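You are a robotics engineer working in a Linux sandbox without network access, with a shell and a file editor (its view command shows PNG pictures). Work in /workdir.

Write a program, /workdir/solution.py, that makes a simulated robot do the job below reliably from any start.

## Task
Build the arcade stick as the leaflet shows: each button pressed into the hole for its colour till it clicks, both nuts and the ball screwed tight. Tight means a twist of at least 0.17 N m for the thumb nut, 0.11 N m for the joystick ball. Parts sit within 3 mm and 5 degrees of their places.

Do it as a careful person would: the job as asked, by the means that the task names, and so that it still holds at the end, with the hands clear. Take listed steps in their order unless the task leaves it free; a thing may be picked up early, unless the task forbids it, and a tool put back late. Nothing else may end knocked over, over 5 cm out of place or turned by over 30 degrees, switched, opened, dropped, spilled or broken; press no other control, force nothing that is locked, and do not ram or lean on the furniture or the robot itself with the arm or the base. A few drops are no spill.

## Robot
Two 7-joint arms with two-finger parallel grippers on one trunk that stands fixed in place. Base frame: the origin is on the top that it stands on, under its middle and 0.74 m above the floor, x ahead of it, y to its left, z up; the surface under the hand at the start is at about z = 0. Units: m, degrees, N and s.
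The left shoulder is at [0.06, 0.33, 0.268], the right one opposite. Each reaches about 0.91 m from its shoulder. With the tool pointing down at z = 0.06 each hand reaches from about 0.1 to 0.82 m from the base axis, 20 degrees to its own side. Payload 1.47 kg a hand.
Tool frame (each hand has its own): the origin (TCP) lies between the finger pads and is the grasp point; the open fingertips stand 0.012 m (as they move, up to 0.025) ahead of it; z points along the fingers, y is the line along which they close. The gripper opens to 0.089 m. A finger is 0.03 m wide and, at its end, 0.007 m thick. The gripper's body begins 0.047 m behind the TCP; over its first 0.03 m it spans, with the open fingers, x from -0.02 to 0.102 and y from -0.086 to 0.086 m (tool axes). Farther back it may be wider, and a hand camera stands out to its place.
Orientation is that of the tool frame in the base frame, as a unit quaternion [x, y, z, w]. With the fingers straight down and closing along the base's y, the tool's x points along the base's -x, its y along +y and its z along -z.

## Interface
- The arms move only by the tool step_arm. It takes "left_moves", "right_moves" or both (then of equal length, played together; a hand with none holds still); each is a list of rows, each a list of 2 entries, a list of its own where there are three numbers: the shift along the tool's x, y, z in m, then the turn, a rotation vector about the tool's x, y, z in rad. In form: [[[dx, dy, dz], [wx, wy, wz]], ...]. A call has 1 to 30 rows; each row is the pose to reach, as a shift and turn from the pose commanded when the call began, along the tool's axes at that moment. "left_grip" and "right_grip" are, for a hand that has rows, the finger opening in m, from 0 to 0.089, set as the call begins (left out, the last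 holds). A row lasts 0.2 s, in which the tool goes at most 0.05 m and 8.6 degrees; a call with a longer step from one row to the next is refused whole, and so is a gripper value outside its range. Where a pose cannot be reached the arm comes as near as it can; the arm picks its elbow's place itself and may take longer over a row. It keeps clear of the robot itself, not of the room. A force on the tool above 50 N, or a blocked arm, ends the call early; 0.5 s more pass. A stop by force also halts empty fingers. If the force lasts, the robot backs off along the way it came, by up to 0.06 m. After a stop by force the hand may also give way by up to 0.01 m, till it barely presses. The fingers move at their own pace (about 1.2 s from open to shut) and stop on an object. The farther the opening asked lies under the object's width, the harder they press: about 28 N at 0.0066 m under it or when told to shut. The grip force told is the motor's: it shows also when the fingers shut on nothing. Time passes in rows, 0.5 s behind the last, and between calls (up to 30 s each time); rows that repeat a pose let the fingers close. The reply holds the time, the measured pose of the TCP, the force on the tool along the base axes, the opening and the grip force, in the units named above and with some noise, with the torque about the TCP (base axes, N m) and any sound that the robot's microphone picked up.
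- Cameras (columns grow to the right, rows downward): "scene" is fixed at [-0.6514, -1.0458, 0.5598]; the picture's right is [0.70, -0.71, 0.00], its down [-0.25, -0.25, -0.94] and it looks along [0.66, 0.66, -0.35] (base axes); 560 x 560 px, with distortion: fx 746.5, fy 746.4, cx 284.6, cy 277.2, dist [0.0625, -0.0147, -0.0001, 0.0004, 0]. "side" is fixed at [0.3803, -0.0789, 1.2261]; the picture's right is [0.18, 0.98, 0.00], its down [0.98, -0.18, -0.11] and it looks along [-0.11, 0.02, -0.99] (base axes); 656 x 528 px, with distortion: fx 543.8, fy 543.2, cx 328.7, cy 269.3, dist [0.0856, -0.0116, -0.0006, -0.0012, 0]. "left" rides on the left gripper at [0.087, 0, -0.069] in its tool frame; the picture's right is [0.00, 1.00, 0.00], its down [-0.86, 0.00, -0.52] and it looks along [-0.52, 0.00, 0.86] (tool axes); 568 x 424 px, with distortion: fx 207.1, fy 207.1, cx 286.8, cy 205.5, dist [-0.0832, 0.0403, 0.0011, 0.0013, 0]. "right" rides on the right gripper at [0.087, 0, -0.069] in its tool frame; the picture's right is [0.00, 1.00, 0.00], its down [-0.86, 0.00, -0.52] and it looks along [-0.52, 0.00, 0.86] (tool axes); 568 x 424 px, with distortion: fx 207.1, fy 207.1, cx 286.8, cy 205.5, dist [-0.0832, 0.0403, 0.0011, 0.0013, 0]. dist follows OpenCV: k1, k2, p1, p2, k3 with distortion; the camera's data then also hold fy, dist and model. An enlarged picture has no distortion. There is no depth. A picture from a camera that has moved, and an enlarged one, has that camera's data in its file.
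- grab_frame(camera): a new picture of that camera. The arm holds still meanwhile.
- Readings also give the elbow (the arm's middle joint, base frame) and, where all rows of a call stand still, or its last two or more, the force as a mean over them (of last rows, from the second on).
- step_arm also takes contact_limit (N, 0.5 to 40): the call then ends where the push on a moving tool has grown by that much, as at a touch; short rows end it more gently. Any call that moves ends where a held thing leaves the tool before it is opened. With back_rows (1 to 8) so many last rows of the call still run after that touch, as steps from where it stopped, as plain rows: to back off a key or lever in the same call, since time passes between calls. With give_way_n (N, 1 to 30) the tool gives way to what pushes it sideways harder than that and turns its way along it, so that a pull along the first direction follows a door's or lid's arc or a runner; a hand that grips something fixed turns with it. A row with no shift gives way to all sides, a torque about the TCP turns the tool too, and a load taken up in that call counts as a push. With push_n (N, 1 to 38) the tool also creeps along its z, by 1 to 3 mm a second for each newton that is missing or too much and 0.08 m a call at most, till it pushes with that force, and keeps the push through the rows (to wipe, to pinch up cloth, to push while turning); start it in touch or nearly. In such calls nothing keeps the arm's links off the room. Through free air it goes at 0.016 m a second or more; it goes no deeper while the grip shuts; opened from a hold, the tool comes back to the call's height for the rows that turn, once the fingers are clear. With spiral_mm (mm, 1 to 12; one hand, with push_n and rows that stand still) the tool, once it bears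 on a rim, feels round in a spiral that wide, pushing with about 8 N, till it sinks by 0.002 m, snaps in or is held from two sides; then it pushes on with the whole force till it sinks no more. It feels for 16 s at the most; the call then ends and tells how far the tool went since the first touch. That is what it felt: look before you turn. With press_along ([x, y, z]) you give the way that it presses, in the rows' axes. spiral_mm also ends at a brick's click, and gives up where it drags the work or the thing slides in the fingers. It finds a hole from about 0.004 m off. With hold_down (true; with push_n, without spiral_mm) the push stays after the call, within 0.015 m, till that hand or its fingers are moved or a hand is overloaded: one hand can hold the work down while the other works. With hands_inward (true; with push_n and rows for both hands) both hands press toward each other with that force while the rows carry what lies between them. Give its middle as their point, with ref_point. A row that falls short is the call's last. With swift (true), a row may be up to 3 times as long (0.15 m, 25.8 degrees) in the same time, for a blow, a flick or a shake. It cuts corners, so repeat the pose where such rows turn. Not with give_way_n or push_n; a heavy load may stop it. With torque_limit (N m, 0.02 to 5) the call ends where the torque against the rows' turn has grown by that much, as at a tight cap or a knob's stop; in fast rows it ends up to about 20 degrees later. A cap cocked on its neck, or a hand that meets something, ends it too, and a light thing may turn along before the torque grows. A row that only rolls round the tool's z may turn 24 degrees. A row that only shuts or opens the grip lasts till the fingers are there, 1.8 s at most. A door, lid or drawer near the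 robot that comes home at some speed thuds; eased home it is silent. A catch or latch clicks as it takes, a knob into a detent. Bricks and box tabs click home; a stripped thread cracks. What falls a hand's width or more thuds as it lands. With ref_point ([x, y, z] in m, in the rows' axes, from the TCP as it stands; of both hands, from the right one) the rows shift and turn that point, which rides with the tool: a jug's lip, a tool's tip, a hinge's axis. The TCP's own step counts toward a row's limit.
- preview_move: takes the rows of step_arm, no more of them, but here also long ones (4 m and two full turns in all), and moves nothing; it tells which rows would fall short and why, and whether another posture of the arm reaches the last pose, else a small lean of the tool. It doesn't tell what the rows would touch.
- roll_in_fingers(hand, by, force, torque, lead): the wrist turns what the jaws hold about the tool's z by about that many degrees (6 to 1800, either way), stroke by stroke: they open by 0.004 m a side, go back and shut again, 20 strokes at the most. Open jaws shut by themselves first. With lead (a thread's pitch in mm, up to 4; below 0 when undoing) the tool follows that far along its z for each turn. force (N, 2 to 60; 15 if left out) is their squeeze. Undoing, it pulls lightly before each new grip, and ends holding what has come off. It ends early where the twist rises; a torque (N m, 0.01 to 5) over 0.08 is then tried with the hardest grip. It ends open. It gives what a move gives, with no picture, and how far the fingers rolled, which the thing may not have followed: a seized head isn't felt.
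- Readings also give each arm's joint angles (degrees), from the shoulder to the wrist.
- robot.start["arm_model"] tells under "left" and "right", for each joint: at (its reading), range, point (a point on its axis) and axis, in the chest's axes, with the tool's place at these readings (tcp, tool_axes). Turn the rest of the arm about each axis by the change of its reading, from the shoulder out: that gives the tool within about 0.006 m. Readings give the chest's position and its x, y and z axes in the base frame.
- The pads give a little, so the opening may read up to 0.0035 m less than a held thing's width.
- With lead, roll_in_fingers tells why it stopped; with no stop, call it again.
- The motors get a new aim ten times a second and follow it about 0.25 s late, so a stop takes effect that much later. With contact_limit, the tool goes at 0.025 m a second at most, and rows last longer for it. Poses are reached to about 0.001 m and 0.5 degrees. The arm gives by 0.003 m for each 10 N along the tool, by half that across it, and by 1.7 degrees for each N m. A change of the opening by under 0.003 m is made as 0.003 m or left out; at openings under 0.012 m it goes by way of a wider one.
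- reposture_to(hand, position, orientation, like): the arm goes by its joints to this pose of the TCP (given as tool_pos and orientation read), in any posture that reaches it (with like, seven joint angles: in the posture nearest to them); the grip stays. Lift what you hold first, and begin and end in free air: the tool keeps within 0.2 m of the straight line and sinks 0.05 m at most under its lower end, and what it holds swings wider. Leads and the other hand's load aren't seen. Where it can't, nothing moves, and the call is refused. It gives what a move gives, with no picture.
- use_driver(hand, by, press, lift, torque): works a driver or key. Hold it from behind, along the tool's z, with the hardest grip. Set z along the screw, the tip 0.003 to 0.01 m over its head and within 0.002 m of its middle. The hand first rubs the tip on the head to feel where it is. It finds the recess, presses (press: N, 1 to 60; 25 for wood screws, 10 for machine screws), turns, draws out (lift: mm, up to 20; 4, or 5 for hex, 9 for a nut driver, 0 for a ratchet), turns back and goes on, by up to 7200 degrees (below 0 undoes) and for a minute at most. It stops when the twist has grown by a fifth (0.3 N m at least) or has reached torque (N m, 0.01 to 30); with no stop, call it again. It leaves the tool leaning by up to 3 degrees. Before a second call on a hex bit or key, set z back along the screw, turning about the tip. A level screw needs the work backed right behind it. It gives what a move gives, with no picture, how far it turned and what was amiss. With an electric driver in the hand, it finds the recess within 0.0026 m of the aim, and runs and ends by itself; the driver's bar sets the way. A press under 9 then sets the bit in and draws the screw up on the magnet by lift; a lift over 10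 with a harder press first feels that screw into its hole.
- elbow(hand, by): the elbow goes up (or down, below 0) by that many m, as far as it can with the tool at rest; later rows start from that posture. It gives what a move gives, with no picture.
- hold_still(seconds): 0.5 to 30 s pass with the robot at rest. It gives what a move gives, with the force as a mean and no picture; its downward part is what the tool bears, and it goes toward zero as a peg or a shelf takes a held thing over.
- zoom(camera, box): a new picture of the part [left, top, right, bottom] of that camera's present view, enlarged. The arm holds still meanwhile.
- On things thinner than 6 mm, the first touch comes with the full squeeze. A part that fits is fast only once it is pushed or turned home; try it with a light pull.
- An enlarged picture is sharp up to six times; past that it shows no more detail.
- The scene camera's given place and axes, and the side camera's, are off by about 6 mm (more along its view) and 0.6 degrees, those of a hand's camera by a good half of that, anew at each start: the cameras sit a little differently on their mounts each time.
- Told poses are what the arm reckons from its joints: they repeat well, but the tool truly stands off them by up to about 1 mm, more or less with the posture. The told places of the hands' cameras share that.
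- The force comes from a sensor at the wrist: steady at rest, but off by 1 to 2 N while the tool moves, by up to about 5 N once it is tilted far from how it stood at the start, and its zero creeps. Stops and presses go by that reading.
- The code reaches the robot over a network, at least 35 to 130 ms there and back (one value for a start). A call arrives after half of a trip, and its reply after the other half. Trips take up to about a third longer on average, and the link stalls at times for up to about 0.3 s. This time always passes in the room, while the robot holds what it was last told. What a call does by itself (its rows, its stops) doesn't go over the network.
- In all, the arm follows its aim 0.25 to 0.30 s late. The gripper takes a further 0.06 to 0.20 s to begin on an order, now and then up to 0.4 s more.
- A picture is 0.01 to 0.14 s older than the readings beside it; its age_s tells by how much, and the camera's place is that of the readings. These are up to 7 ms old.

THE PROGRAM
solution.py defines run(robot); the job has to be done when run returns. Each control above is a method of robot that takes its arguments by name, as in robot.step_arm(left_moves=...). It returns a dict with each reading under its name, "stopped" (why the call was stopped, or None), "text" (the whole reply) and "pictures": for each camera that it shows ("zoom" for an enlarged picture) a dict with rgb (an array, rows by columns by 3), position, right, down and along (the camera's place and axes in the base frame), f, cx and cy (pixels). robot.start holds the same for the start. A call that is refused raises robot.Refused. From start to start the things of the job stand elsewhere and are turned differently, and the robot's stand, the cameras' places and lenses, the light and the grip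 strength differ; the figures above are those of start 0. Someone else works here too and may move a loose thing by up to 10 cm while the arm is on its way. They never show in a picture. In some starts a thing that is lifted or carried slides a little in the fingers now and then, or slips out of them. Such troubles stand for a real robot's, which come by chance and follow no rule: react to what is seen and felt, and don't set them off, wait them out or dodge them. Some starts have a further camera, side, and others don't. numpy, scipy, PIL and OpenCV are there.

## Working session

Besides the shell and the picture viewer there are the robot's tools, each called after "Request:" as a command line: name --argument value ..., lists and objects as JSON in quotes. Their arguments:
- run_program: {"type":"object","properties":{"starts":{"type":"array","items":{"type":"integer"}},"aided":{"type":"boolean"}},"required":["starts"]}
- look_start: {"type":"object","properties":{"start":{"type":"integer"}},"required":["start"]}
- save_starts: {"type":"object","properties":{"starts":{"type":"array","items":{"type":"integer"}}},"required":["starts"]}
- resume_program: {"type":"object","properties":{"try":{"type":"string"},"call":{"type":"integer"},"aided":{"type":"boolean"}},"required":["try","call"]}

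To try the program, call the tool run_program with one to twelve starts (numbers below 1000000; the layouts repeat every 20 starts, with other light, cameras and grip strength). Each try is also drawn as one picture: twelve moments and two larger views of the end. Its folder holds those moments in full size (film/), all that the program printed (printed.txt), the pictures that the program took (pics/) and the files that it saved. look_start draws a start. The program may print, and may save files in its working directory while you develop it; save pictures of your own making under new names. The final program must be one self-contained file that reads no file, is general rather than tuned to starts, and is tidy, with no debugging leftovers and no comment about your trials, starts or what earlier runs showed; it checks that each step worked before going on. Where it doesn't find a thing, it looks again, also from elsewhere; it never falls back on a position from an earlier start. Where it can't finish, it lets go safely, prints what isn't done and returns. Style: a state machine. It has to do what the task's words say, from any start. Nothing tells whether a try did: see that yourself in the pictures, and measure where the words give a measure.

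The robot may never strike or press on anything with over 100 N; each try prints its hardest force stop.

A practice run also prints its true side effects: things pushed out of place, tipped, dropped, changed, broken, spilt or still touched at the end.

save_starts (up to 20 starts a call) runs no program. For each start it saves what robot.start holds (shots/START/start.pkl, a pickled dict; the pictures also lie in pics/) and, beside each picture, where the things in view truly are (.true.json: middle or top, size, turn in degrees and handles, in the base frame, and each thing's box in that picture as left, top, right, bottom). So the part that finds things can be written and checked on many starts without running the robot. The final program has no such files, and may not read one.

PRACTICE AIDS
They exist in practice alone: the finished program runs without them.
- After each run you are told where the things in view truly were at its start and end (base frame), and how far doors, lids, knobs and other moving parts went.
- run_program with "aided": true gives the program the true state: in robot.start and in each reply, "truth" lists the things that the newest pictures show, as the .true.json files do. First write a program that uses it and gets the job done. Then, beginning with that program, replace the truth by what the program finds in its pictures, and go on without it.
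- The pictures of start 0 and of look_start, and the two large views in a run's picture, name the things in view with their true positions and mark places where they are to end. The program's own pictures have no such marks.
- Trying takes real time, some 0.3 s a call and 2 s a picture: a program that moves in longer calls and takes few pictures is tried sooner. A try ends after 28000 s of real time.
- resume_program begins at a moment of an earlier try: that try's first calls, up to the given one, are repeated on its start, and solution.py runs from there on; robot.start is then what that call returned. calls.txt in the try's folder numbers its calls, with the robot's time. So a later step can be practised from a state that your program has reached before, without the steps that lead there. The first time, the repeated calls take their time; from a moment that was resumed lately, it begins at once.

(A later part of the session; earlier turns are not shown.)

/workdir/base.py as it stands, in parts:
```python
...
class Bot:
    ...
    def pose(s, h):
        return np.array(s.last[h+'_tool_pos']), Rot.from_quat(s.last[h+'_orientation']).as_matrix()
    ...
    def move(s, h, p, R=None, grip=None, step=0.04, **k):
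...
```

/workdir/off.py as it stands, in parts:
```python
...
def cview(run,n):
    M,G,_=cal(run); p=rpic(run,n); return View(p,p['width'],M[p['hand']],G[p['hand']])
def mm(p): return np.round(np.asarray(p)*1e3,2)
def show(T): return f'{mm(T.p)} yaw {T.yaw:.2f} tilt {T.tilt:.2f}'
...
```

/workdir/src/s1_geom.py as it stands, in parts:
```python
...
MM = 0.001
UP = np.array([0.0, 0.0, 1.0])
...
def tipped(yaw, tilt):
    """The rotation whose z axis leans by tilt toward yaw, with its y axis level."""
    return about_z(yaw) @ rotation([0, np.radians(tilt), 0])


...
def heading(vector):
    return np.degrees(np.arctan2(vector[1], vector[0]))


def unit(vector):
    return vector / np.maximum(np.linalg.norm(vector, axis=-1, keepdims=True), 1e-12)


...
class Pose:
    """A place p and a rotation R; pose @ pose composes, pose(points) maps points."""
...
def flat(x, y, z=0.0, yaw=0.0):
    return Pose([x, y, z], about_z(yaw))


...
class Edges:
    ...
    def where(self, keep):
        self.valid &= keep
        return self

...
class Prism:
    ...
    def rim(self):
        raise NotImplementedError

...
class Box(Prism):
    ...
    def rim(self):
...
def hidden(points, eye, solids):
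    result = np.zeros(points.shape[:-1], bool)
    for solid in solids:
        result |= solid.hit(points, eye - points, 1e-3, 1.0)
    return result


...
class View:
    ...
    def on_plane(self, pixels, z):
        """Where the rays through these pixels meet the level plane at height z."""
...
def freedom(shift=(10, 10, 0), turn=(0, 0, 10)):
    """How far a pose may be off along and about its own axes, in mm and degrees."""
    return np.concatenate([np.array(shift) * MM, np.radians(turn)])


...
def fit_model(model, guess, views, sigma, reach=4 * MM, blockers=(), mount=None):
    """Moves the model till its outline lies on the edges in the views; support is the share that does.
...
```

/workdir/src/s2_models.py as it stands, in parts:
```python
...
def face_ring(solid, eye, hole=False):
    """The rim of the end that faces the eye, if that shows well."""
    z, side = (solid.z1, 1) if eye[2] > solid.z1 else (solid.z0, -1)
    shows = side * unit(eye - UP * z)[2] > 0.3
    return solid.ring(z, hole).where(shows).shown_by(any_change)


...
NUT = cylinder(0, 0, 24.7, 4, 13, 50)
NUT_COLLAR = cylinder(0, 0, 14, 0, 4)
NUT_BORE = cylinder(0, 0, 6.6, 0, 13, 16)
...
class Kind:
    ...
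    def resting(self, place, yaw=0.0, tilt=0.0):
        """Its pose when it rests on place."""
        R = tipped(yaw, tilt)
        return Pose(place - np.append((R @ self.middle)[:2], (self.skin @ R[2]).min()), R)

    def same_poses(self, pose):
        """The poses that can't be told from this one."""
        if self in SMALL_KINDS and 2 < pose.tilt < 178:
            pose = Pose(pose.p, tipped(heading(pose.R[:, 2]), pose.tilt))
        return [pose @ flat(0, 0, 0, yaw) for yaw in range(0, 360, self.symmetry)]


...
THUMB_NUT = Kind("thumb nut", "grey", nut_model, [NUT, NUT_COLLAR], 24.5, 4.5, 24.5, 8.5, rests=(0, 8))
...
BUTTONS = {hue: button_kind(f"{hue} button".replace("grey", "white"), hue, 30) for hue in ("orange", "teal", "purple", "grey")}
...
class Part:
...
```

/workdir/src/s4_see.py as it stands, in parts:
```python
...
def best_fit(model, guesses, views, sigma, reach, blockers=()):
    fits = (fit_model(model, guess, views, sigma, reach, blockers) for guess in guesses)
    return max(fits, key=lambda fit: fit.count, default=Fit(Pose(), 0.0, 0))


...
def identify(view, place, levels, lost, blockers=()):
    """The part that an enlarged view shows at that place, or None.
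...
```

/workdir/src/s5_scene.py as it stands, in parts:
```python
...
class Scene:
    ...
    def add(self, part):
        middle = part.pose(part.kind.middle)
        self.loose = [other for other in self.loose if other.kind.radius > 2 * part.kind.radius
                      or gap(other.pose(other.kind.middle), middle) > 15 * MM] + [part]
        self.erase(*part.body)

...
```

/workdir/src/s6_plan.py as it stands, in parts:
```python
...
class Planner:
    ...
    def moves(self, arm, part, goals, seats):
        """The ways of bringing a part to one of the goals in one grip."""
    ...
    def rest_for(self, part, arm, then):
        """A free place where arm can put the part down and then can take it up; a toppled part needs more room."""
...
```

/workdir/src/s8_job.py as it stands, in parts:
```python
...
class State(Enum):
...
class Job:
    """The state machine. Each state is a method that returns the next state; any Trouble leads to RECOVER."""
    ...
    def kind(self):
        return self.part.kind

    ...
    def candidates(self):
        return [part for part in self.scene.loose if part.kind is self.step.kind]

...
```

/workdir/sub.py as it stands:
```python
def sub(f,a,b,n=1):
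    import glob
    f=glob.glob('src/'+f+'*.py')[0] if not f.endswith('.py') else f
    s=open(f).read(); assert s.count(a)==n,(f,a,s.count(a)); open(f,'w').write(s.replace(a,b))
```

View /workdir/my/a.png

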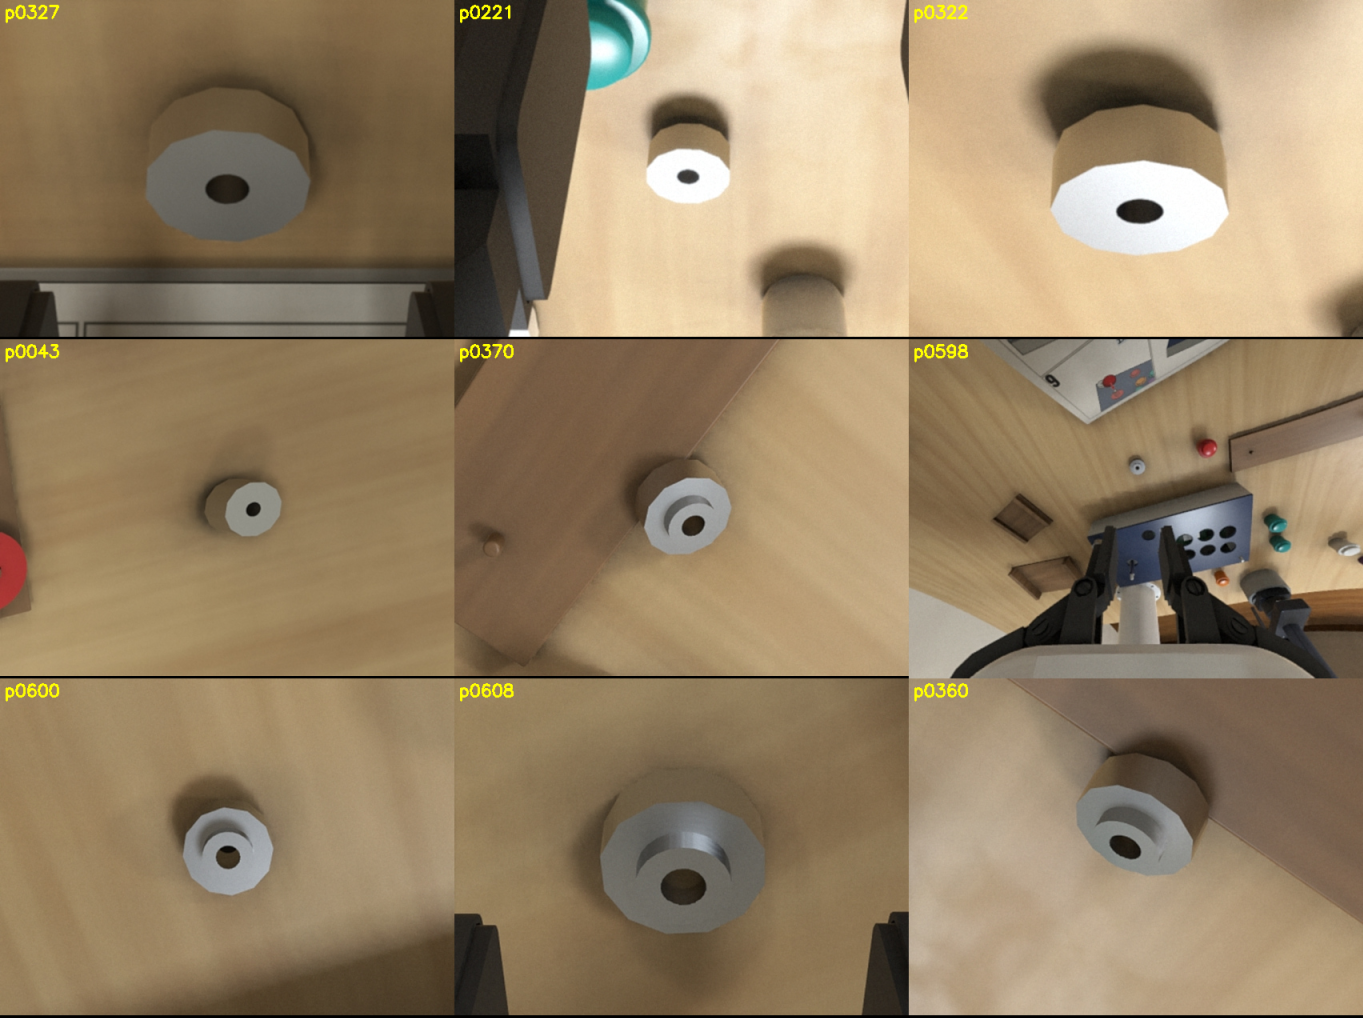

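```bash
cd /workdir && cp bak/src_067/s4_see.py bak/src_067/s8_job.py src/ && cat > e5.py <<'E'
from sub import sub
sub('s2','''        return [rim.where(~hidden(rim.points, eye, [NUT_COLLAR])), face_ring(NUT_COLLAR, eye), face_ring(NUT_BORE, eye, True)]''',
'''        return [rim.where(~hidden(rim.points, eye, [NUT_COLLAR])), face_ring(NUT_BORE, eye, True),
                face_ring(NUT_COLLAR, eye).where(NUT_COLLAR.rim()[1] @ unit(eye[:2]) > 0.3)]''')
sub('s4','''def lying_freedom(''','''def better_end(fit, views, blockers):
    """Both ends of a nut show the same rim, so its fit is also tried end for end."""
    turned = fit.pose @ Pose(UP * (NUT.z0 + NUT.z1), tipped(0, 180))
    other = fit_model(nut_model, turned, views, lying_freedom(THUMB_NUT, turned), 2 * MM, blockers)
    return other if other.support > fit.support + 0.05 else fit


def lying_freedom(''')
sub('s8','''        fit = best_fit(kind.model, guesses, views, lying_freedom(kind, part.pose), 6 * MM, blockers)
''','''        fit = best_fit(kind.model, guesses, views, lying_freedom(kind, part.pose), 6 * MM, blockers)
        if kind is THUMB_NUT:
            fit = better_end(fit, views, blockers)
''')
E
python3 e5.py; cat > t23.py <<'E'
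from off import *
import sys
res=[]
for d in sorted(glob.glob('runs/06[1347]_start*')):
    run=d[5:]; last=None; seen=set()
    for line in open(d+'/log.txt'):
        m=re.match(r'#(\d+) zoom',line)
        if m: last=int(m[1])
        m=re.match(r'>>  (fit locate|add) thumb nut \[(.*?)\] yaw (\S+) tilt (\S+)',line)
        if m and last not in seen and float(m[4])<1:
            seen.add(last)
            try: v=cview(run,last)
            except Exception as e: continue
            P=flat(*np.array(m[2].split(),float)*MM,float(m[3]))
            f=fit_model(nut_model,P,[v],freedom((2,2,2),(0,0,0)),1*MM)
            T=f.pose @ Pose(UP * (NUT.z0 + NUT.z1), tipped(0, 180))
            c=fit_model(nut_model, T, [v], lying_freedom(THUMB_NUT,T), 2 * MM)
            res.append(c.support-f.support)
            if c.support>f.support-.08: print(run,last,m[1],round(f.support,2),f.count,round(c.support,2),c.count)
print(len(res),np.round(np.percentile(res,[0,25,50,75]),2))
run='067_start190'
for n in (235,349,370,600,712):
    v=cview(run,n); place=v.on_plane(np.array(v.size)/2,(15 if n<700 else 53)*MM)
    p=identify(v,place,{THUMB_NUT:(0,8) if n<700 else (50,),BUTTONS['grey']:(0,)},THUMB_NUT)
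    print(n,mm(place),p and (p.kind.name,show(p.pose)))
E
python3 t23.py; grep -B1 "add thumb nut" runs/067_start190/log.txt | cut -c1-100 | head -60
```

```text
063_start177 497 add 0.68 45 0.63 49
067_start190 600 add 0.79 52 0.99 78
067_start190 606 fit locate 0.85 56 1.0 79
067_start190 608 fit locate 0.82 54 1.0 78
067_start190 712 add 0.79 52 0.99 78
067_start190 722 fit locate 0.79 52 0.97 76
067_start190 724 fit locate 0.77 51 1.0 78
067_start190 756 add 0.79 52 0.97 77
067_start190 763 fit locate 0.79 52 0.97 76
067_start190 765 fit locate 0.76 50 0.97 76
067_start190 797 add 0.79 52 0.96 76
067_start190 805 fit locate 0.79 52 0.97 76
067_start190 807 fit locate 0.79 52 1.0 78
067_start190 839 add 0.79 52 0.99 78
067_start190 847 fit locate 0.79 52 0.97 76
067_start190 849 fit locate 0.76 50 0.99 77
067_start190 881 add 0.79 52 0.99 78
067_start190 889 fit locate 0.79 52 0.97 76
067_start190 891 fit locate 0.76 50 0.99 77
067_start190 923 add 0.79 52 0.99 78
067_start190 932 fit locate 0.79 52 0.97 76
067_start190 934 fit locate 0.76 50 0.97 76
067_start190 966 add 0.79 52 0.99 78
067_start190 975 fit locate 0.79 52 0.97 76
067_start190 977 fit locate 0.76 50 0.97 76
214 [-0.37 -0.34 -0.33 -0.31]
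235 [345.78  -0.48  15.  ] ('thumb nut', '[340.91   1.17  15.96] yaw 180.00 tilt 152.66')
349 [346.13   1.86  15.  ] ('thumb nut', '[341.69  -0.06  15.97] yaw 180.00 tilt 152.84')
370 [345.83  -0.37  15.  ] ('thumb nut', '[340.68   1.22  16.36] yaw 180.00 tilt 152.81')
600 [411.53 218.54  15.  ] ('thumb nut', '[408.59 219.31  14.42] yaw 180.00 tilt 180.00')
712 [185.59  78.69  53.  ] ('thumb nut', '[184.97  78.2   62.8 ] yaw 180.00 tilt 180.00')
#40 zoom r
>>  add thumb nut [314.6   3.2  -1.4] yaw 0.0 tilt 0.0
#41 zoom r
>>  add thumb nut [465.3 100.2  -1.7] yaw 0.0 tilt 0.0
--
#235 zoom l
>>  add thumb nut [348.5   1.3   0.3] yaw -95.4 tilt 27.1
--
#349 zoom r
>>  add thumb nut [334.2  -4.2   7.5] yaw 30.4 tilt 60.3
--
#370 zoom l
>>  add thumb nut [333.5   6.5   5.3] yaw -68.8 tilt 56.7
--
#390 zoom l
>>  add thumb nut [333.7   5.3   6.8] yaw -30.0 tilt 55.3
--
#405 zoom r
>>  add thumb nut [335.   -4.8   5.5] yaw 1.3 tilt 55.0
--
#422 zoom r
>>  add thumb nut [334.9  -4.1   4.4] yaw -6.8 tilt 53.6
--
#441 zoom r
>>  add thumb nut [334.8  -4.2   5.4] yaw 1.2 tilt 53.8
--
#461 zoom l
>>  add thumb nut [333.4   6.5   5.4] yaw 9.0 tilt 57.1
--
#478 zoom l
>>  add thumb nut [333.9   5.6   4.8] yaw 7.1 tilt 54.4
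--
#495 zoom l
>>  add thumb nut [333.6   5.9   5. ] yaw 7.2 tilt 54.6
--
#510 zoom l
>>  add thumb nut [333.6   5.3   6.1] yaw 7.4 tilt 55.0
--
#531 zoom r
>>  add thumb nut [349.7   0.3   1. ] yaw -95.4 tilt 27.0
--
#550 zoom r
>>  add thumb nut [349.2   0.    0.9] yaw 180.0 tilt 27.0
--
#572 zoom l
>>  add thumb nut [348.3   1.    1. ] yaw 95.4 tilt 26.7
--
#600 zoom l
>>  add thumb nut [408.2 219.4  -3.7] yaw 0.0 tilt 0.0
--
#712 zoom l
>>  add thumb nut [185.1  77.9  46.5] yaw 0.0 tilt 0.0
--
#756 zoom l
>>  add thumb nut [183.8  78.7  46.2] yaw 0.0 tilt 0.0
--
#797 zoom l
>>  add thumb nut [182.1  79.3  46.4] yaw 0.0 tilt 0.0
--
#839 zoom l
```

```bash
cd /workdir; cat build.py; cat h_stop.py; grep -c REFUSED runs/067_start190/log.txt; grep -n REFUSED runs/067_start190/log.txt | head -5 | cut -c1-100; sed -n 226,230p runs/067_start190/calls.txt | cut -c1-150
```

```text
"""build.py dev|final [run_dir call [hook.py]]: concatenates the sources into solution.py"""
import sys,glob,pickle,base64,zlib,os
mode=sys.argv[1]
hooks=[a for a in sys.argv[2:] if a.endswith('.py')]; args=[a for a in sys.argv[2:] if not a.endswith('.py')]
s=''.join(open(f).read() for f in sorted(glob.glob('src/s*.py'))+([] if mode=='final' else ['dev.py'])+hooks)
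if args:
    d=args[0].rstrip('/'); st={'call':int(args[1])}
    first=sorted(glob.glob('runs/*_start'+d.split('_start')[1]+'/start.pkl'))[-1]
    st['start']=pickle.loads(zlib.decompress(open(first,'rb').read()))
    st['state']=open(f'{d}/state{int(args[1]):04d}.pkl','rb').read()
    s=s.replace('STATE = None','STATE = pickle.loads(zlib.decompress(base64.b64decode(%r)))'%base64.b64encode(zlib.compress(pickle.dumps(st))))
open('solution.py','w').write(s); compile(s,'solution.py','exec'); print(len(s.split('\n')),'lines')

def HOOK(job):
    choose = Job.choose
    Job.choose = lambda self: State.DONE if len(self.scene.seated) >= STOP_AT else choose(self)
STOP_AT = 6
2
297:#157 reposture_to left REFUSED it found no way there; nothing moved
298:#158 reposture_to left REFUSED it found no way there; nothing moved
226 274.8 s step_arm
227 274.9 s preview_move
228 276.3 s step_arm
229 278.0 s reposture_to
230 278.0 s grab_frame
```

```bash
cd /workdir && sed -i 's/STOP_AT = 6/STOP_AT = 5/' h_stop.py && python3 build.py dev runs/067_start190 228 h_stop.py
```

```text
2643 lines
```

Request:
resume_program --try "runs/067_start190" --call 226

```text
start 190: the program ran to its end; ended at 757 s after 229 calls; force stops 0; side effects: none; picture: runs/068_start190/film.png
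truly, at the start (base frame, m): circuit board middle [0.399, 0.414, 0.015], turned 0.0 degrees; joystick unit middle [0.409, 0.209, 0.039], turned 52.0 degrees; button panel middle [0.193, 0.525, 0.026], turned -92.0 degrees; shaft sleeve middle [0.466, -0.099, 0.015], turned 93.0 degrees; dust washer middle [0.382, -0.167, 0.019], turned -90.0 degrees; thumb nut middle [0.463, 0.102, 0.007], turned -178.0 degrees; thumb nut middle [0.313, 0.005, 0.007], turned -131.0 degrees; orange arcade button middle [0.236, -0.24, 0.015], turned -59.0 degrees; teal arcade button middle [0.22, -0.008, 0.015], turned 148.0 degrees; white arcade button middle [0.105, -0.155, 0.015], turned -49.0 degrees; purple arcade button middle [0.51, -0.244, 0.015], turned 16.0 degrees; teal arcade button middle [0.154, -0.025, 0.015], turned 177.0 degrees; purple arcade button middle [0.027, -0.228, 0.015], turned -110.0 degrees; orange arcade button middle [0.068, 0.104, 0.015], turned 61.0 degrees; white arcade button middle [0.089, 0.218, 0.015], turned 4.0 degrees; start button middle [0.41, 0.113, 0.015], turned -174.0 degrees
truly, at the end (base frame, m): circuit board middle [0.248, 0.161, 0.018], turned -90.0 degrees; joystick unit middle [0.239, 0.286, 0.047], turned 90.0 degrees; button panel middle [0.248, 0.201, 0.048], turned -90.0 degrees; shaft sleeve middle [0.466, -0.099, 0.015], turned 93.0 degrees; dust washer middle [0.382, -0.167, 0.019], turned -90.0 degrees; thumb nut middle [0.309, 0.323, 0.057], turned 43.0 degrees; thumb nut middle [0.186, 0.079, 0.057], turned -159.0 degrees; orange arcade button middle [0.236, -0.24, 0.015], turned -59.0 degrees; teal arcade button middle [0.22, -0.008, 0.015], turned 148.0 degrees; white arcade button middle [0.105, -0.155,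 0.015], turned -49.0 degrees; purple arcade button middle [0.51, -0.244, 0.015], turned 16.0 degrees; teal arcade button middle [0.154, -0.025, 0.015], turned 177.0 degrees; purple arcade button middle [0.027, -0.228, 0.015], turned -110.0 degrees; orange arcade button middle [0.068, 0.104, 0.015], turned 61.0 degrees; white arcade button middle [0.089, 0.218, 0.015], turned 4.0 degrees; start button middle [0.41, 0.113, 0.015], turned -174.0 degrees
calls 457 time 757s cpu 30s hues ['orange', 'teal', 'grey', 'purple', 'teal', 'purple', 'orange', 'grey']
```

```bash
cd /workdir && grep -n "^== [AC][PH]\|TROUBLE\|add\|fit check" runs/068_start190/log.txt | cut -c1-200; cat mkhook.py; cat h_drop.py | head -80; cat dev.py
```

```text
9:>>  add thumb nut [322.4  11.6  11.2] yaw -176.0 tilt 90.1
11:== CHOOSE after #236 
12:== APPROACH after #236 thumb nut left cost 3.7 seats True stance 0/0 from [465.3 100.2  -1.7] yaw 15.0 tilt 0.0 to [311.1 321.   50.8] yaw -105.1 tilt 0.0
159:== CHECK after #326 foot [-1.1 -2.6 -1.4]
163:>>  fit check thumb nut [308.7 321.9  50. ] yaw -105.1 tilt 0.0 moved [ 0.2 -2.7 -0.8] sup 0.95 n 63
164:== CHOOSE after #329 
165:== APPROACH after #329 thumb nut left cost 16.0 seats False stance 0/0 from [322.4  11.6  11.2] yaw 8.0 tilt 90.1 to [530. 400.   0.] yaw -165.1 tilt 0.0
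213:>>  add thumb nut [529.5 398.8  -0.9] yaw 0.0 tilt 0.0
214:== CHOOSE after #360 
215:== APPROACH after #360 thumb nut left cost 0.9 seats True stance 0/0 from [529.5 398.8  -0.9] yaw -165.0 tilt 0.0 to [186.7  77.8  50.8] yaw -165.1 tilt 0.0
366:== CHECK after #454 foot [ 0.9 -1.5  1.3]
370:>>  fit check thumb nut [185.   78.6  49.7] yaw -164.7 tilt 0.0 moved [ 1.4 -1.9 -0.2] sup 0.95 n 63
import sys,re
s=open('h_slip.py').read()
drops,stop,seed,span=sys.argv[1:5]
s=re.sub(r'DROPS = .*',f'DROPS = {drops}',s,count=1); s=re.sub(r'STOP_AT = .*',f'STOP_AT = {stop}',s,count=1); s=re.sub(r'\nSEED = .*',f'\nSEED = {seed}',s,count=1); s=re.sub(r'\nSPAN = .*',f'\nSPAN = {span}',s,count=1)
open('h_now.py','w').write(s)

def HOOK(job):
    rng = np.random.default_rng(1)
    parts = [p for p in job.scene.loose if p.kind in SMALL_KINDS]
    for n, part in enumerate(parts):
        try:
            arm = job.arms[1]
            rest = job.planner.rest_for(part, arm, arm)
            moves = [m for m in job.planner.moves(part, rest, False, [arm]) if m.grasp.can_seat and m.cost < 4.5 or part.kind is DUST_WASHER and m.grasp.can_seat]
            if not moves: continue
            job.move, job.part = moves[0], part
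            part.pose, job.goal = job.move.start, job.move.goal
            job.approach(); job.locate(); job.pick()
            lean = LEAN
            end = job.target @ job.grip
            d = unit(np.cross(UP, end.p - arm.base)) * 0.03
            job.pilot.travel(arm, end.shifted(-d), HEIGHT * MM, 0, (part, job.grip))
            if lean:
                arm.move(arm.aim @ Pose([0, 0, 0.02]) @ Pose(R=rotation([0, np.radians(lean), 0])) @ Pose([0, 0, -0.02]))
            note('DROP', part.kind.name, show(job.held))
            at = job.held.p
            arm.play([arm.aim.shifted(d * 0.8 * k) for k in (1, 2, 3, 4)], part.kind.opening * MM)
            job.grip = None
            arm.move(Pose(end.p * [1, 1, 0] + UP * 0.16, end.R)); arm.grip(OPEN)
            v = arm.look(); arm.zoom(at * [1, 1, 0] + d * 2, 0.06)
            found = [(h, p, a) for h, p, a in blobs(v, job.scene.robot + [(job.scene.case, [CASE])]) if h == part.kind.hue and job.scout.is_new(h, p)]
            note('blobs', [(mm(p), a) for h, p, a in found])
            if found:
                p = min(found, key=lambda f: gap(f[1], at))[1]
                arm.zoom(p, 0.04)
                job.scene.add(Part(part.kind, flat(*p[:2])))
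                if lean:
                    arm.move(tool_at([p[0], p[1], 0.1], tool_yaw(end) + (90 if arm.bearing(end)[2] < 0 else -90))); arm.zoom(p, 0.035)
        except Trouble as e: note('hook trouble', e)
    job.state = State.DONE


# ---- development wrapper (not part of the final program)
import pickle, base64, zlib, traceback, io, sys, time
STATE = None
class Logged:
    def __init__(s, robot):
        s._r = robot; s.Refused = robot.Refused; s.start = dict(robot.start); s.n = 0; s.f = open('log.txt', 'w'); s.t = s.start.get('t', 0)
        if STATE:
            first = STATE['start']; s.n = STATE['call']
            s.start = {**first, **{k: v for k, v in s.start.items() if k != 'pictures'}, 'pictures': first['pictures']}
        global LOG; LOG = s
    def note(s, *a):
        print(*a, file=s.f); s.f.flush()
    def __getattr__(s, name):
        def call(**k):
            s.n += 1
            h = k.get('hand') or k.get('camera') or ('left' if 'left_moves' in k else 'right')
            opts = ' '.join(f"{a.replace('left_', '').replace('right_', '').replace('contact_limit', 'lim')}={round(b, 4) if isinstance(b, float) else b}" for a, b in k.items() if a not in ('hand', 'camera', 'left_moves', 'right_moves', 'position', 'orientation', 'like', 'box'))
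            try: r = getattr(s._r, name)(**k)
            except s.Refused as e:
                s.note(f'#{s.n} {name} {h} REFUSED {e}'); raise
            s.t = r.get('t', s.t)
            if name in ('grab_frame', 'zoom'):
                p = dict(r['pictures']['zoom' if name == 'zoom' else h]); del p['rgb']; p['hand'] = h; p['width'] = s.last[h+'_width']
                s.note(f'#{s.n} {name[:4]} {h[0]}')
                PICS[s.n] = p
                cv2.imwrite(f'p{s.n:04d}.jpg', r['pictures']['zoom' if name == 'zoom' else h]['rgb'][..., ::-1], [cv2.IMWRITE_JPEG_QUALITY, 97, cv2.IMWRITE_JPEG_SAMPLING_FACTOR, cv2.IMWRITE_JPEG_SAMPLING_FACTOR_444])
                return r
            extra = [l for l in r['text'].split('\n') if not l.startswith(('left_', 'right_', 'chest', 't:', 'stops so far', 'left joints', 'right joints'))]
            if h+'_tool_pos' in r:
                s.last = r
                f = lambda v, d: ','.join(f'{x:.{d}f}' for x in v)
                s.note(f"#{s.n} {s.t:.0f}s {name[:4]} {h[0]} {opts} p {f(np.array(r[h+'_tool_pos'])*1e3, 1)} q {f(r[h+'_joint angles'], 0)} F {f(r[h+'_ft_force'], 0)} w {r[h+'_width']*1e3:.1f}/{r[h+'_finger_force']:.0f}", *[e.replace('the force on the tool changed by as much as was asked', 'TOUCH').split('; the commanded pose')[0] for e in (extra or [r['stopped'] or ''])])
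            else: s.note(f'#{s.n} {name[:4]} {h[0]}', *[e for e in extra if 'every row is in reach' not in e])
            return r
        return call
PICS = {}
def note(*a): LOG.note('>>', *a)
np.set_printoptions(suppress=True)
def mm(p): return np.round(np.asarray(p)*1e3, 1)
def show(T): return f'{mm(T.p)} yaw {T.yaw:.1f} tilt {T.tilt:.1f}'
_fit_model = fit_model
def fit_model(model, guess, views, *a, **k):
    f = _fit_model(model, guess, views, *a, **k); who = sys._getframe(1).f_code.co_name
    k = 1
    while who in ('<genexpr>', 'best_fit'): k += 1; who = sys._getframe(k).f_code.co_name
    if who not in ('identify', 'find_plate', 'find_case', 'lying_poses'):
        name = next((kind.name for kind in KIT if kind.model is model), 'case')
        note(f' fit {who} {name} {show(f.pose)} moved {mm(guess.inverse()(f.pose.p))} sup {f.support:.2f} n {f.count}')
    return f
_add = Scene.add
def add(self, part):
    note(' add', part.kind.name, show(part.pose)); _add(self, part)
Scene.add = add
class Saver(pickle.Pickler):
    def persistent_id(s, o):
        if isinstance(o, Kind): return ('kind', o.name)
        if isinstance(o, type) and o.__module__ == __name__ and globals().get(o.__name__) is o: return ('g', o.__name__)
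        if isinstance(o, Logged): return ('robot',)
        if isinstance(o, View): return ('lens', next(a.name for a in JOB.arms if a.lens is o))
        if isinstance(o, Grid): return ('grid',)
        if any(o is a.reply for a in JOB.arms): return ('reply',)
        if o is JOB.scene.room and o is not None: return ('none',)
class Loader(pickle.Unpickler):
    def persistent_load(s, i):
        return {'kind': lambda: next(k for k in KIT if k.name == i[1]), 'g': lambda: globals()[i[1]], 'robot': lambda: LOG, 'none': lambda: None, 'reply': lambda: LOG.start,
                'lens': lambda: View(LOG.start['pictures'][i[1]], OPEN), 'grid': lambda: Scene([]).grid}[i[0]]()
def logged_state(name, method):
    def state(self):
        extra = ''
        if name == 'approach': extra = f'{self.kind.name} {self.arm.name} cost {self.move.cost:.1f} seats {self.move.seats} stance {self.move.grasp.stance.angles[2]}/{self.move.grasp.stance.angles[4]} from {show(self.move.start)} to {show(self.move.goal)}'
        if name in ('press', 'thread', 'check', 'recover', 'tighten') and self.grip is not None: extra = f'foot {mm(self.target.inverse()(self.held.p))}'
        LOG.note(f'== {name.upper()} after #{LOG.n} {extra}')
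        b = io.BytesIO(); Saver(b).dump(self); open(f'state{LOG.n:04d}.pkl', 'wb').write(zlib.compress(b.getvalue(), 1)) if name in ('choose', 'align', 'recover', 'tighten', 'approach', 'insert', 'press', 'thread', 'pick', 'search', 'carry', 'make_room') and not SAVED.get(LOG.n) else None
        SAVED[LOG.n] = SAVED.get(LOG.n) or name in ('choose', 'recover')
        try: return method(self)
        except Trouble as e: LOG.note('!! TROUBLE', name, e); raise
    return state
SAVED = {}
for _s in State:
    if hasattr(Job, _s.name.lower()): setattr(Job, _s.name.lower(), logged_state(_s.name.lower(), getattr(Job, _s.name.lower())))
def run(robot):
    global JOB
    r = Logged(robot); r.last = r.start
    if not STATE:
        st = {k: v for k, v in robot.start.items() if k != 'truth'}; st['pictures'] = {h: {**st['pictures'][h], 'rgb': st['pictures'][h]['rgb']*0} for h in ('left', 'right')}
        open('start.pkl', 'wb').write(zlib.compress(pickle.dumps(st)))
    try:
        if STATE: JOB = Loader(io.BytesIO(zlib.decompress(STATE['state']))).load()
        else: JOB = Job(r)
        for k, v in vars(Job(r)).items(): vars(JOB).setdefault(k, v)
        HOOK(JOB)
        JOB.run()
    except Exception: print(traceback.format_exc()[-900:]); r.note(traceback.format_exc())
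    finally:
        pickle.dump(PICS, open('pics.pkl', 'wb'))
        if JOB.scene.case is not None: pickle.dump(({a.name: (a.mount, a.gains) for a in JOB.arms}, (JOB.scene.case.p, JOB.scene.case.R)), open('cal.pkl', 'wb'))
        print(f'calls {r.n} time {r.t:.0f}s cpu {time.process_time():.0f}s hues', JOB.scout.hues)
def HOOK(job): pass
```

```bash
cd /workdir && cat > h_flip.py <<'E'

def HOOK(job):
    choose = Job.choose
    done = []
    def chosen(self):
        if len(self.scene.seated) >= STOP_AT: return State.DONE
        if len(self.scene.seated) in done or not self.candidates(): return choose(self)
        part = self.candidates()[0]; kind = part.kind
        opts = []
        for arm in self.arms:
            rest = self.planner.rest_for(Part(kind, kind.resting(part.pose.p, 0, 90)), arm, arm)
            if 60 < part.pose.tilt < 120: goals = kind.same_poses(kind.resting(rest.p, 0, 180))
            else:
                across = heading(rest.p - arm.base) + np.array([90, -90])
                goals = [kind.resting(rest.p, yaw, 90) @ flat(0, 0, 0, spin) for yaw in across for spin in (0, 180)]
            opts += list(self.planner.moves(arm, part, goals, False))
        if 60 < part.pose.tilt < 120: done.append(len(self.scene.seated))
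        self.move, self.part = min(opts, key=lambda m: m.cost), part
        self.part.pose, self.last_seen, self.goal = self.move.start, self.move.start.p, self.move.goal
        return State.APPROACH
    Job.choose = chosen
STOP_AT = 5
E
grep -c REFUSED runs/068_start190/log.txt; sed -n '1,2p;325,329p' runs/068_start190/calls.txt; grep "^#32[6-9] " runs/068_start190/log.txt | cut -c1-60; python3 build.py dev runs/068_start190 329 h_flip.py
```

```text
0
1 1.0 s step_arm
2 3.9 s step_arm
325 505.4 s step_arm
326 506.8 s step_arm
327 506.9 s zoom
328 508.6 s preview_move
329 510.2 s step_arm
#326 504s roll l by=160 torque=0.25 lead=1 p 309.1,323.2,78.
#327 505s step l grip=0.0371 p 309.1,323.2,78.8 q 5,-29,-4,1
#328 507s step l  p 308.8,322.9,124.1 q 5,-38,-4,168,-3,50,-
#329 zoom l
2660 lines
```

Request:
resume_program --try "runs/068_start190" --call 327

```text
start 190: the program ran to its end; ended at 1009 s after 249 calls; force stops 0; side effects: none; picture: runs/069_start190/film.png
truly, at the start (base frame, m): circuit board middle [0.399, 0.414, 0.015], turned 0.0 degrees; joystick unit middle [0.409, 0.209, 0.039], turned 52.0 degrees; button panel middle [0.193, 0.525, 0.026], turned -92.0 degrees; shaft sleeve middle [0.466, -0.099, 0.015], turned 93.0 degrees; dust washer middle [0.382, -0.167, 0.019], turned -90.0 degrees; thumb nut middle [0.463, 0.102, 0.007], turned -178.0 degrees; thumb nut middle [0.313, 0.005, 0.007], turned -131.0 degrees; orange arcade button middle [0.236, -0.24, 0.015], turned -59.0 degrees; teal arcade button middle [0.22, -0.008, 0.015], turned 148.0 degrees; white arcade button middle [0.105, -0.155, 0.015], turned -49.0 degrees; purple arcade button middle [0.51, -0.244, 0.015], turned 16.0 degrees; teal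 arcade button middle [0.154, -0.025, 0.015], turned 177.0 degrees; purple arcade button middle [0.027, -0.228, 0.015], turned -110.0 degrees; orange arcade button middle [0.068, 0.104, 0.015], turned 61.0 degrees; white arcade button middle [0.089, 0.218, 0.015], turned 4.0 degrees; start button middle [0.41, 0.113, 0.015], turned -174.0 degrees
truly, at the end (base frame, m): circuit board middle [0.248, 0.161, 0.018], turned -90.0 degrees; joystick unit middle [0.239, 0.286, 0.047], turned 90.0 degrees; button panel middle [0.248, 0.201, 0.048], turned -90.0 degrees; shaft sleeve middle [0.466, -0.099, 0.015], turned 93.0 degrees; dust washer middle [0.382, -0.167, 0.019], turned -90.0 degrees; thumb nut middle [0.309, 0.323, 0.057], turned 43.0 degrees; thumb nut middle [0.185, 0.079, 0.057], turned -154.0 degrees; orange arcade button middle [0.236, -0.24, 0.015], turned -59.0 degrees; teal arcade button middle [0.22, -0.008, 0.015], turned 148.0 degrees; white arcade button middle [0.105, -0.155, 0.015], turned -49.0 degrees; purple arcade button middle [0.51, -0.244, 0.015], turned 16.0 degrees; teal arcade button middle [0.153, -0.025, 0.015], turned 177.0 degrees; purple arcade button middle [0.027, -0.228, 0.015], turned -110.0 degrees; orange arcade button middle [0.068, 0.104, 0.015], turned 61.0 degrees; white arcade button middle [0.089, 0.218, 0.015], turned 4.0 degrees; start button middle [0.41, 0.113, 0.015], turned -174.0 degrees
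PICK: the fingers met something on their way to the thumb nut
PICK: the fingers met something on their way to the thumb nut
PICK: the fingers met something on their way to the thumb nut
CARRY: the left hand was stopped short: stopped in row 16 (left hand): the arm was blocked (hand on something outside); the commanded pose is now the measured one
CARRY: the left hand was stopped short: stopped in row 3 (left hand): the arm was blocked (hand on something outside); the commanded pose is now the measured one
CARRY: the left hand was stopped short: stopped in row 3 (left hand): the arm was blocked (hand on something outside); the commanded pose is now the measured one
calls 578 time 1009s cpu 137s hues ['orange', 'teal', 'grey', 'purple', 'teal', 'purple', 'orange', 'grey']
```

```bash
cd /workdir && grep -n "^== [AC][PH]\|TROUBLE\|add\|fit check" runs/069_start190/log.txt | cut -c1-200
```

```text
1:== APPROACH after #329 thumb nut left cost 494.8 seats False stance 0/0 from [322.4  11.6  11.2] yaw 8.0 tilt 90.1 to [530. 400.  13.] yaw 0.0 tilt 180.0
24:!! TROUBLE pick the fingers met something on their way to the thumb nut
35:>>  add thumb nut [323.1  10.   16.6] yaw -175.8 tilt 91.0
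38:== CHOOSE after #350 
39:== APPROACH after #350 thumb nut left cost 8.8 seats False stance 0/0 from [323.1  10.   16.6] yaw -77.9 tilt 91.0 to [530. 400.   0.] yaw -165.1 tilt 0.0
62:!! TROUBLE pick the fingers met something on their way to the thumb nut
85:>>  add thumb nut [323.6  12.1  11.1] yaw -176.1 tilt 90.5
86:== CHOOSE after #381 
87:== APPROACH after #381 thumb nut right cost 16.9 seats False stance 0/0 from [323.6  12.1  11.1] yaw -80.5 tilt 90.5 to [ 276.3 -105.7   12.3] yaw -105.8 tilt 90.0
139:>>  add thumb nut [ 277.  -103.7   11.6] yaw -61.2 tilt 90.1
140:== CHOOSE after #416 
141:== APPROACH after #416 thumb nut right cost 13.5 seats False stance 0/0 from [ 277.  -103.7   11.6] yaw -42.3 tilt 90.1 to [ 270. -100.    0.] yaw -105.1 tilt 0.0
166:!! TROUBLE pick the fingers met something on their way to the thumb nut
185:>>  add thumb nut [ 276.9 -103.9   11.6] yaw -51.2 tilt 90.2
188:== CHOOSE after #447 
189:== APPROACH after #447 thumb nut left cost 14.8 seats False stance 0/0 from [ 276.9 -103.9   11.6] yaw 137.6 tilt 90.2 to [530. 400.   0.] yaw -165.1 tilt 0.0
198:>>  add purple button [ 515.3 -247.4   -0.7] yaw 0.0 tilt 0.0
224:!! TROUBLE carry the left hand was stopped short: stopped in row 16 (left hand): the arm was blocked (hand on something outside); the commanded pose is now the measured one
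230:!! TROUBLE carry the left hand was stopped short: stopped in row 3 (left hand): the arm was blocked (hand on something outside); the commanded pose is now the measured one
236:!! TROUBLE carry the left hand was stopped short: stopped in row 3 (left hand): the arm was blocked (hand on something outside); the commanded pose is now the measured one
250:>>  add thumb nut [527.3 398.   -0.9] yaw 0.0 tilt 0.0
251:== CHOOSE after #482 
252:== APPROACH after #482 thumb nut left cost 0.9 seats True stance 0/0 from [527.3 398.   -0.9] yaw -165.0 tilt 0.0 to [186.7  77.8  50.8] yaw -165.1 tilt 0.0
402:== CHECK after #575 foot [ 1.4 -1.4  0.7]
406:>>  fit check thumb nut [185.2  78.5  49.6] yaw -164.7 tilt 0.0 moved [ 1.4 -1.6 -0.3] sup 0.97 n 64
```

```bash
cd /workdir && sed -n '39,66p;141,168p;189,250p' runs/069_start190/log.txt | grep -v "prev . *$" | cut -c1-210
```

```text
== APPROACH after #350 thumb nut left cost 8.8 seats False stance 0/0 from [323.1  10.   16.6] yaw -77.9 tilt 91.0 to [530. 400.   0.] yaw -165.1 tilt 0.0
#351 548s repo l  p 272.9,85.2,200.1 q 43,-1,-4,123,12,89,48 F -0,0,-0 w 44.5/0 
#353 550s step l  p 340.0,7.4,123.7 q 40,23,1,105,13,83,48 F -0,0,0 w 44.5/0 
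== LOCATE after #353 
#354 grab l
#355 zoom l
#356 zoom l
#357 zoom l
#358 zoom l
>>  fit locate thumb nut [322.8  11.3  11.4] yaw -78.5 tilt 90.8 moved [-5.4  0.  -0. ] sup 0.95 n 63
>>  fit locate thumb nut [323.   11.3  11.6] yaw -78.1 tilt 90.9 moved [-5.3 -0.4 -2.8] sup 0.97 n 64
>>  fit locate thumb nut [316.2  10.2  12.7] yaw -87.1 tilt 88.5 moved [-4.   0.3 -3.8] sup 0.50 n 33
>>  fit locate thumb nut [322.8  11.3  11.4] yaw -78.5 tilt 90.8 moved [-4.6  2.9 -0.5] sup 0.95 n 63
>>  fit locate thumb nut [322.8  11.3  11.4] yaw -78.5 tilt 90.8 moved [-6.1 -2.8  0.4] sup 0.95 n 63
>>  fit locate thumb nut [316.5  10.2  13.1] yaw -86.4 tilt 88.7 moved [-6.7  0.5 -6.4] sup 0.52 n 34
>>  fit locate thumb nut [322.6  11.3  11.2] yaw -78.9 tilt 90.7 moved [-2.7 -0.7 -0.3] sup 0.95 n 63
>>  fit better_end thumb nut [339.   13.8  10.5] yaw 99.9 tilt 89.6 moved [0.8 0.2 0.8] sup 0.67 n 53
#359 557s step l lim=8 p 340.3,9.1,63.8 q 40,28,2,107,13,75,47 F 0,0,0 w 44.5/0 
#360 zoom l
>>  fit locate thumb nut [323.1  11.3  11.9] yaw -77.5 tilt 91.1 moved [ 0.2 -0.   0.2] sup 0.96 n 127
== PICK after #360 
#361 559s step l lim=6 p 340.8,9.4,34.1 q 40,32,2,108,14,72,46 F -1,0,2 w 44.5/0 stopped in row 3 (left hand): TOUCH
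!! TROUBLE pick the fingers met something on their way to the thumb nut
== RECOVER after #361 
#362 560s step l  p 341.3,9.6,93.6 q 40,25,2,106,13,79,48 F 0,0,-0 w 44.5/0 
== SEARCH after #362 
== APPROACH after #416 thumb nut right cost 13.5 seats False stance 0/0 from [ 277.  -103.7   11.6] yaw -42.3 tilt 90.1 to [ 270. -100.    0.] yaw -105.1 tilt 0.0
#417 696s step r grip=0.0445 p 270.4,-100.0,199.6 q 45,-30,3,150,2,60,119 F -1,0,-1 w 44.9/0 
#418 698s repo r  p 259.3,-87.6,200.1 q 79,-3,5,138,-44,91,145 F -2,1,-1 w 44.9/0 
#420 699s step r  p 259.8,-88.3,115.3 q 77,9,5,140,-47,81,154 F -1,1,-0 w 44.9/0 
== LOCATE after #420 
#421 grab r
#422 zoom r
#423 zoom r
#424 zoom r
#425 zoom r
#426 zoom r
>>  fit locate thumb nut [ 277.6 -104.9    5.4] yaw -42.1 tilt 94.2 moved [ 6.2  0.5 -1.3] sup 0.67 n 46
>>  fit locate thumb nut [ 278.4 -102.9    8.1] yaw -41.1 tilt 92.3 moved [3.5 0.4 1.7] sup 0.52 n 35
>>  fit locate thumb nut [ 277.6 -104.9    5.5] yaw -42.1 tilt 94.3 moved [ 6.2 -1.5 -3.5] sup 0.67 n 46
>>  fit locate thumb nut [ 278.8 -103.1    8.7] yaw -41.6 tilt 97.0 moved [ 3.   0.6 -3. ] sup 0.47 n 32
>>  fit locate thumb nut [ 277.6 -104.9    5.2] yaw -42.1 tilt 94.2 moved [ 6.4 -1.7  0.7] sup 0.67 n 46
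>>  fit locate thumb nut [ 277.3 -104.4    8.4] yaw -42.0 tilt 94.9 moved [ 6.2  0.3 -0.8] sup 0.65 n 45
>>  fit locate thumb nut [ 279.2 -104.2    0.9] yaw -41.3 tilt 93.4 moved [ 7.7 -1.1 -2. ] sup 0.60 n 40
>>  fit better_end thumb nut [264.9 -93.3   7.9] yaw 138.0 tilt 84.1 moved [ 3.8 -0.2  0.1] sup 0.44 n 30
#427 706s step r lim=8 p 259.3,-88.6,53.3 q 81,22,2,137,-50,77,163 F -1,1,-1 w 44.9/0 
#428 zoom r
>>  fit locate thumb nut [ 277.  -104.    12.1] yaw -42.0 tilt 95.8 moved [-6.8 -0.3  0.6] sup 0.53 n 72
== PICK after #428 
#429 708s step r lim=6 p 258.8,-87.4,37.5 q 81,26,2,136,-50,76,165 F -1,1,-0 w 44.9/0 stopped in row 1 (right hand): TOUCH
!! TROUBLE pick the fingers met something on their way to the thumb nut
== RECOVER after #429 
#430 709s step r  p 258.4,-87.9,97.0 q 82,15,3,138,-48,82,159 F -1,1,-0 w 44.9/0 
== APPROACH after #447 thumb nut left cost 14.8 seats False stance 0/0 from [ 276.9 -103.9   11.6] yaw 137.6 tilt 90.2 to [530. 400.   0.] yaw -165.1 tilt 0.0
#448 753s repo r  p 220.1,-674.6,329.7 q -66,-19,1,119,0,80,-0 F -0,0,-0 w 44.9/0 
#449 757s repo l  p 242.0,-48.4,200.1 q 65,-22,1,154,-30,23,-131 F -0,-0,-0 w 44.5/0 
#451 759s step l  p 264.5,-92.2,119.5 q 53,0,8,145,-58,11,-106 F -0,-0,-0 w 44.5/0 
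== LOCATE after #451 
#452 grab l
#453 zoom l
#454 zoom l
>>  add purple button [ 515.3 -247.4   -0.7] yaw 0.0 tilt 0.0
#455 zoom l
#456 zoom l
>>  fit locate thumb nut [ 278.2 -105.    11.7] yaw 137.6 tilt 90.6 moved [ 0.1  0.1 -1.7] sup 0.86 n 57
>>  fit locate thumb nut [ 278.2 -105.1   11.6] yaw 137.6 tilt 90.5 moved [ 0.  -2.   0.5] sup 0.86 n 57
>>  fit locate thumb nut [ 278.1 -104.9   11.8] yaw 137.6 tilt 90.6 moved [ 0.3  2.1 -3.8] sup 0.86 n 57
>>  fit locate thumb nut [ 278.1 -104.9   11.9] yaw 137.6 tilt 90.6 moved [ 0.3 -2.2 -3.5] sup 0.86 n 57
>>  fit locate thumb nut [ 278.1 -105.    11.8] yaw 137.6 tilt 90.6 moved [0.2 2.3 0.4] sup 0.85 n 56
>>  fit locate thumb nut [ 278.  -104.9   11.9] yaw 137.6 tilt 90.7 moved [-2.7  0.1 -1.5] sup 0.86 n 57
>>  fit locate thumb nut [ 278.3 -105.1   11.5] yaw 137.6 tilt 90.5 moved [ 3.   0.1 -1.8] sup 0.86 n 57
>>  fit better_end thumb nut [265.7 -93.7  11.3] yaw -42.4 tilt 89.6 moved [0.2 0.  0.2] sup 0.56 n 44
#457 764s step l lim=8 p 265.6,-93.4,64.5 q 54,11,6,140,-88,10,-78 F -1,-0,-0 w 44.5/0 
#458 zoom l
>>  fit locate thumb nut [ 278.  -104.9   12. ] yaw 137.7 tilt 90.8 moved [ 0.3 -0.   0.2] sup 0.87 n 115
== PICK after #458 
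#459 767s step l lim=6 p 265.5,-93.4,30.1 q 54,17,6,136,-105,11,-60 F -1,-0,-0 w 44.5/0 
#460 769s step l grip=0.0 p 265.5,-93.3,30.0 q 54,17,6,136,-105,11,-60 F -0,0,0 w 23.0/28 
#461 770s step l lim=12 p 265.4,-93.2,36.5 q 54,16,6,137,-103,10,-63 F -0,-0,-1 w 23.0/28 
#462 zoom l
>>  fit measure_grip thumb nut [ 278.  -104.9   18.6] yaw 131.9 tilt 90.8 moved [ 0.1 -0.1 -0. ] sup 0.91 n 51
>>  fit measure_grip thumb nut [ 278.5 -105.3   18.1] yaw -37.7 tilt 89.0 moved [-0.4 -0.1 -0.6] sup 0.89 n 50
== CARRY after #462 
#464 776s step l  p 374.0,80.6,68.1 q 21,4,17,143,-2,34,-97 F -0,-0,-1 w 23.0/28 
#465 780s step l  p 485.9,408.5,37.3 q -4,13,-7,137,3,30,-5 F -0,-1,-1 w 23.0/28 
#466 784s step l  p 511.7,395.2,35.1 q 14,46,-15,155,10,-77,16 F -1,-0,-1 w 23.0/28 the left wrist leant on something, up to 50 N hardest press of base, trunk or arm so far: 49 N stopped in row 16 (left hand): 
!! TROUBLE carry the left hand was stopped short: stopped in row 16 (left hand): the arm was blocked (hand on something outside); the commanded pose is now the measured one
== RECOVER after #466 foot [ 0.7 -0.2 18.2]
#467 785s step l lim=8 p 511.8,394.2,41.0 q 14,44,-15,156,10,-76,16 F -1,-0,-0 w 23.0/28 hardest press of base, trunk or arm so far: 49 N
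== CARRY after #467 
#469 787s step l  p 511.2,393.4,47.5 q 14,42,-15,156,10,-76,15 F -1,-1,-1 w 23.0/28 the left wrist leant on something, up to 26 N hardest press of base, trunk or arm so far: 49 N stopped in row 3 (left hand): t
!! TROUBLE carry the left hand was stopped short: stopped in row 3 (left hand): the arm was blocked (hand on something outside); the commanded pose is now the measured one
== RECOVER after #469 foot [-1.1  2.  30.6]
#470 788s step l lim=8 p 511.1,393.6,53.6 q 14,41,-15,157,10,-75,15 F -1,-0,-0 w 23.0/28 hardest press of base, trunk or arm so far: 49 N
== CARRY after #470 
#472 790s step l  p 510.5,394.5,35.4 q 14,46,-14,155,12,-77,16 F -1,-0,-0 w 23.0/28 the left wrist leant on something, up to 40 N hardest press of base, trunk or arm so far: 49 N stopped in row 3 (left hand): t
!! TROUBLE carry the left hand was stopped short: stopped in row 3 (left hand): the arm was blocked (hand on something outside); the commanded pose is now the measured one
== RECOVER after #472 foot [ 1.8 -1.  18.6]
#473 791s step l lim=8 p 510.6,394.3,41.0 q 14,44,-14,156,11,-76,16 F -0,-0,-0 w 23.0/28 the left wrist leant on something, up to 16 N hardest press of base, trunk or arm so far: 49 N
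== SET_DOWN after #473 
#474 792s step l lim=4 p 510.5,394.4,36.4 q 14,46,-14,155,12,-77,16 F -1,-0,-0 w 23.0/28 the left wrist leant on something, up to 50 N hardest press of base, trunk or arm so far: 49 N stopped in row 1 (left han
#475 794s step l grip=0.03 p 510.5,394.5,36.7 q 14,46,-14,155,12,-77,16 F -1,-0,-0 w 30.4/0 the left wrist leant on something, up to 24 N hardest press of base, trunk or arm so far: 49 N
#476 795s step l  p 510.1,394.1,80.7 q 15,34,-16,160,11,-71,13 F -0,0,-0 w 30.4/0 the left wrist leant on something, up to 18 N hardest press of base, trunk or arm so far: 49 N
== SEARCH after #476 
#478 797s step l  p 488.1,390.7,199.7 q 21,-6,-16,170,26,-47,-9 F -0,-0,-0 w 30.4/0 hardest press of base, trunk or arm so far: 49 N
#479 800s repo l  p 528.0,400.0,200.6 q 9,2,-18,119,1,58,-1 F 0,0,-0 w 30.4/0 hardest press of base, trunk or arm so far: 49 N
#480 grab l
#481 zoom l
#482 zoom l
>>  add thumb nut [527.3 398.   -0.9] yaw 0.0 tilt 0.0
```

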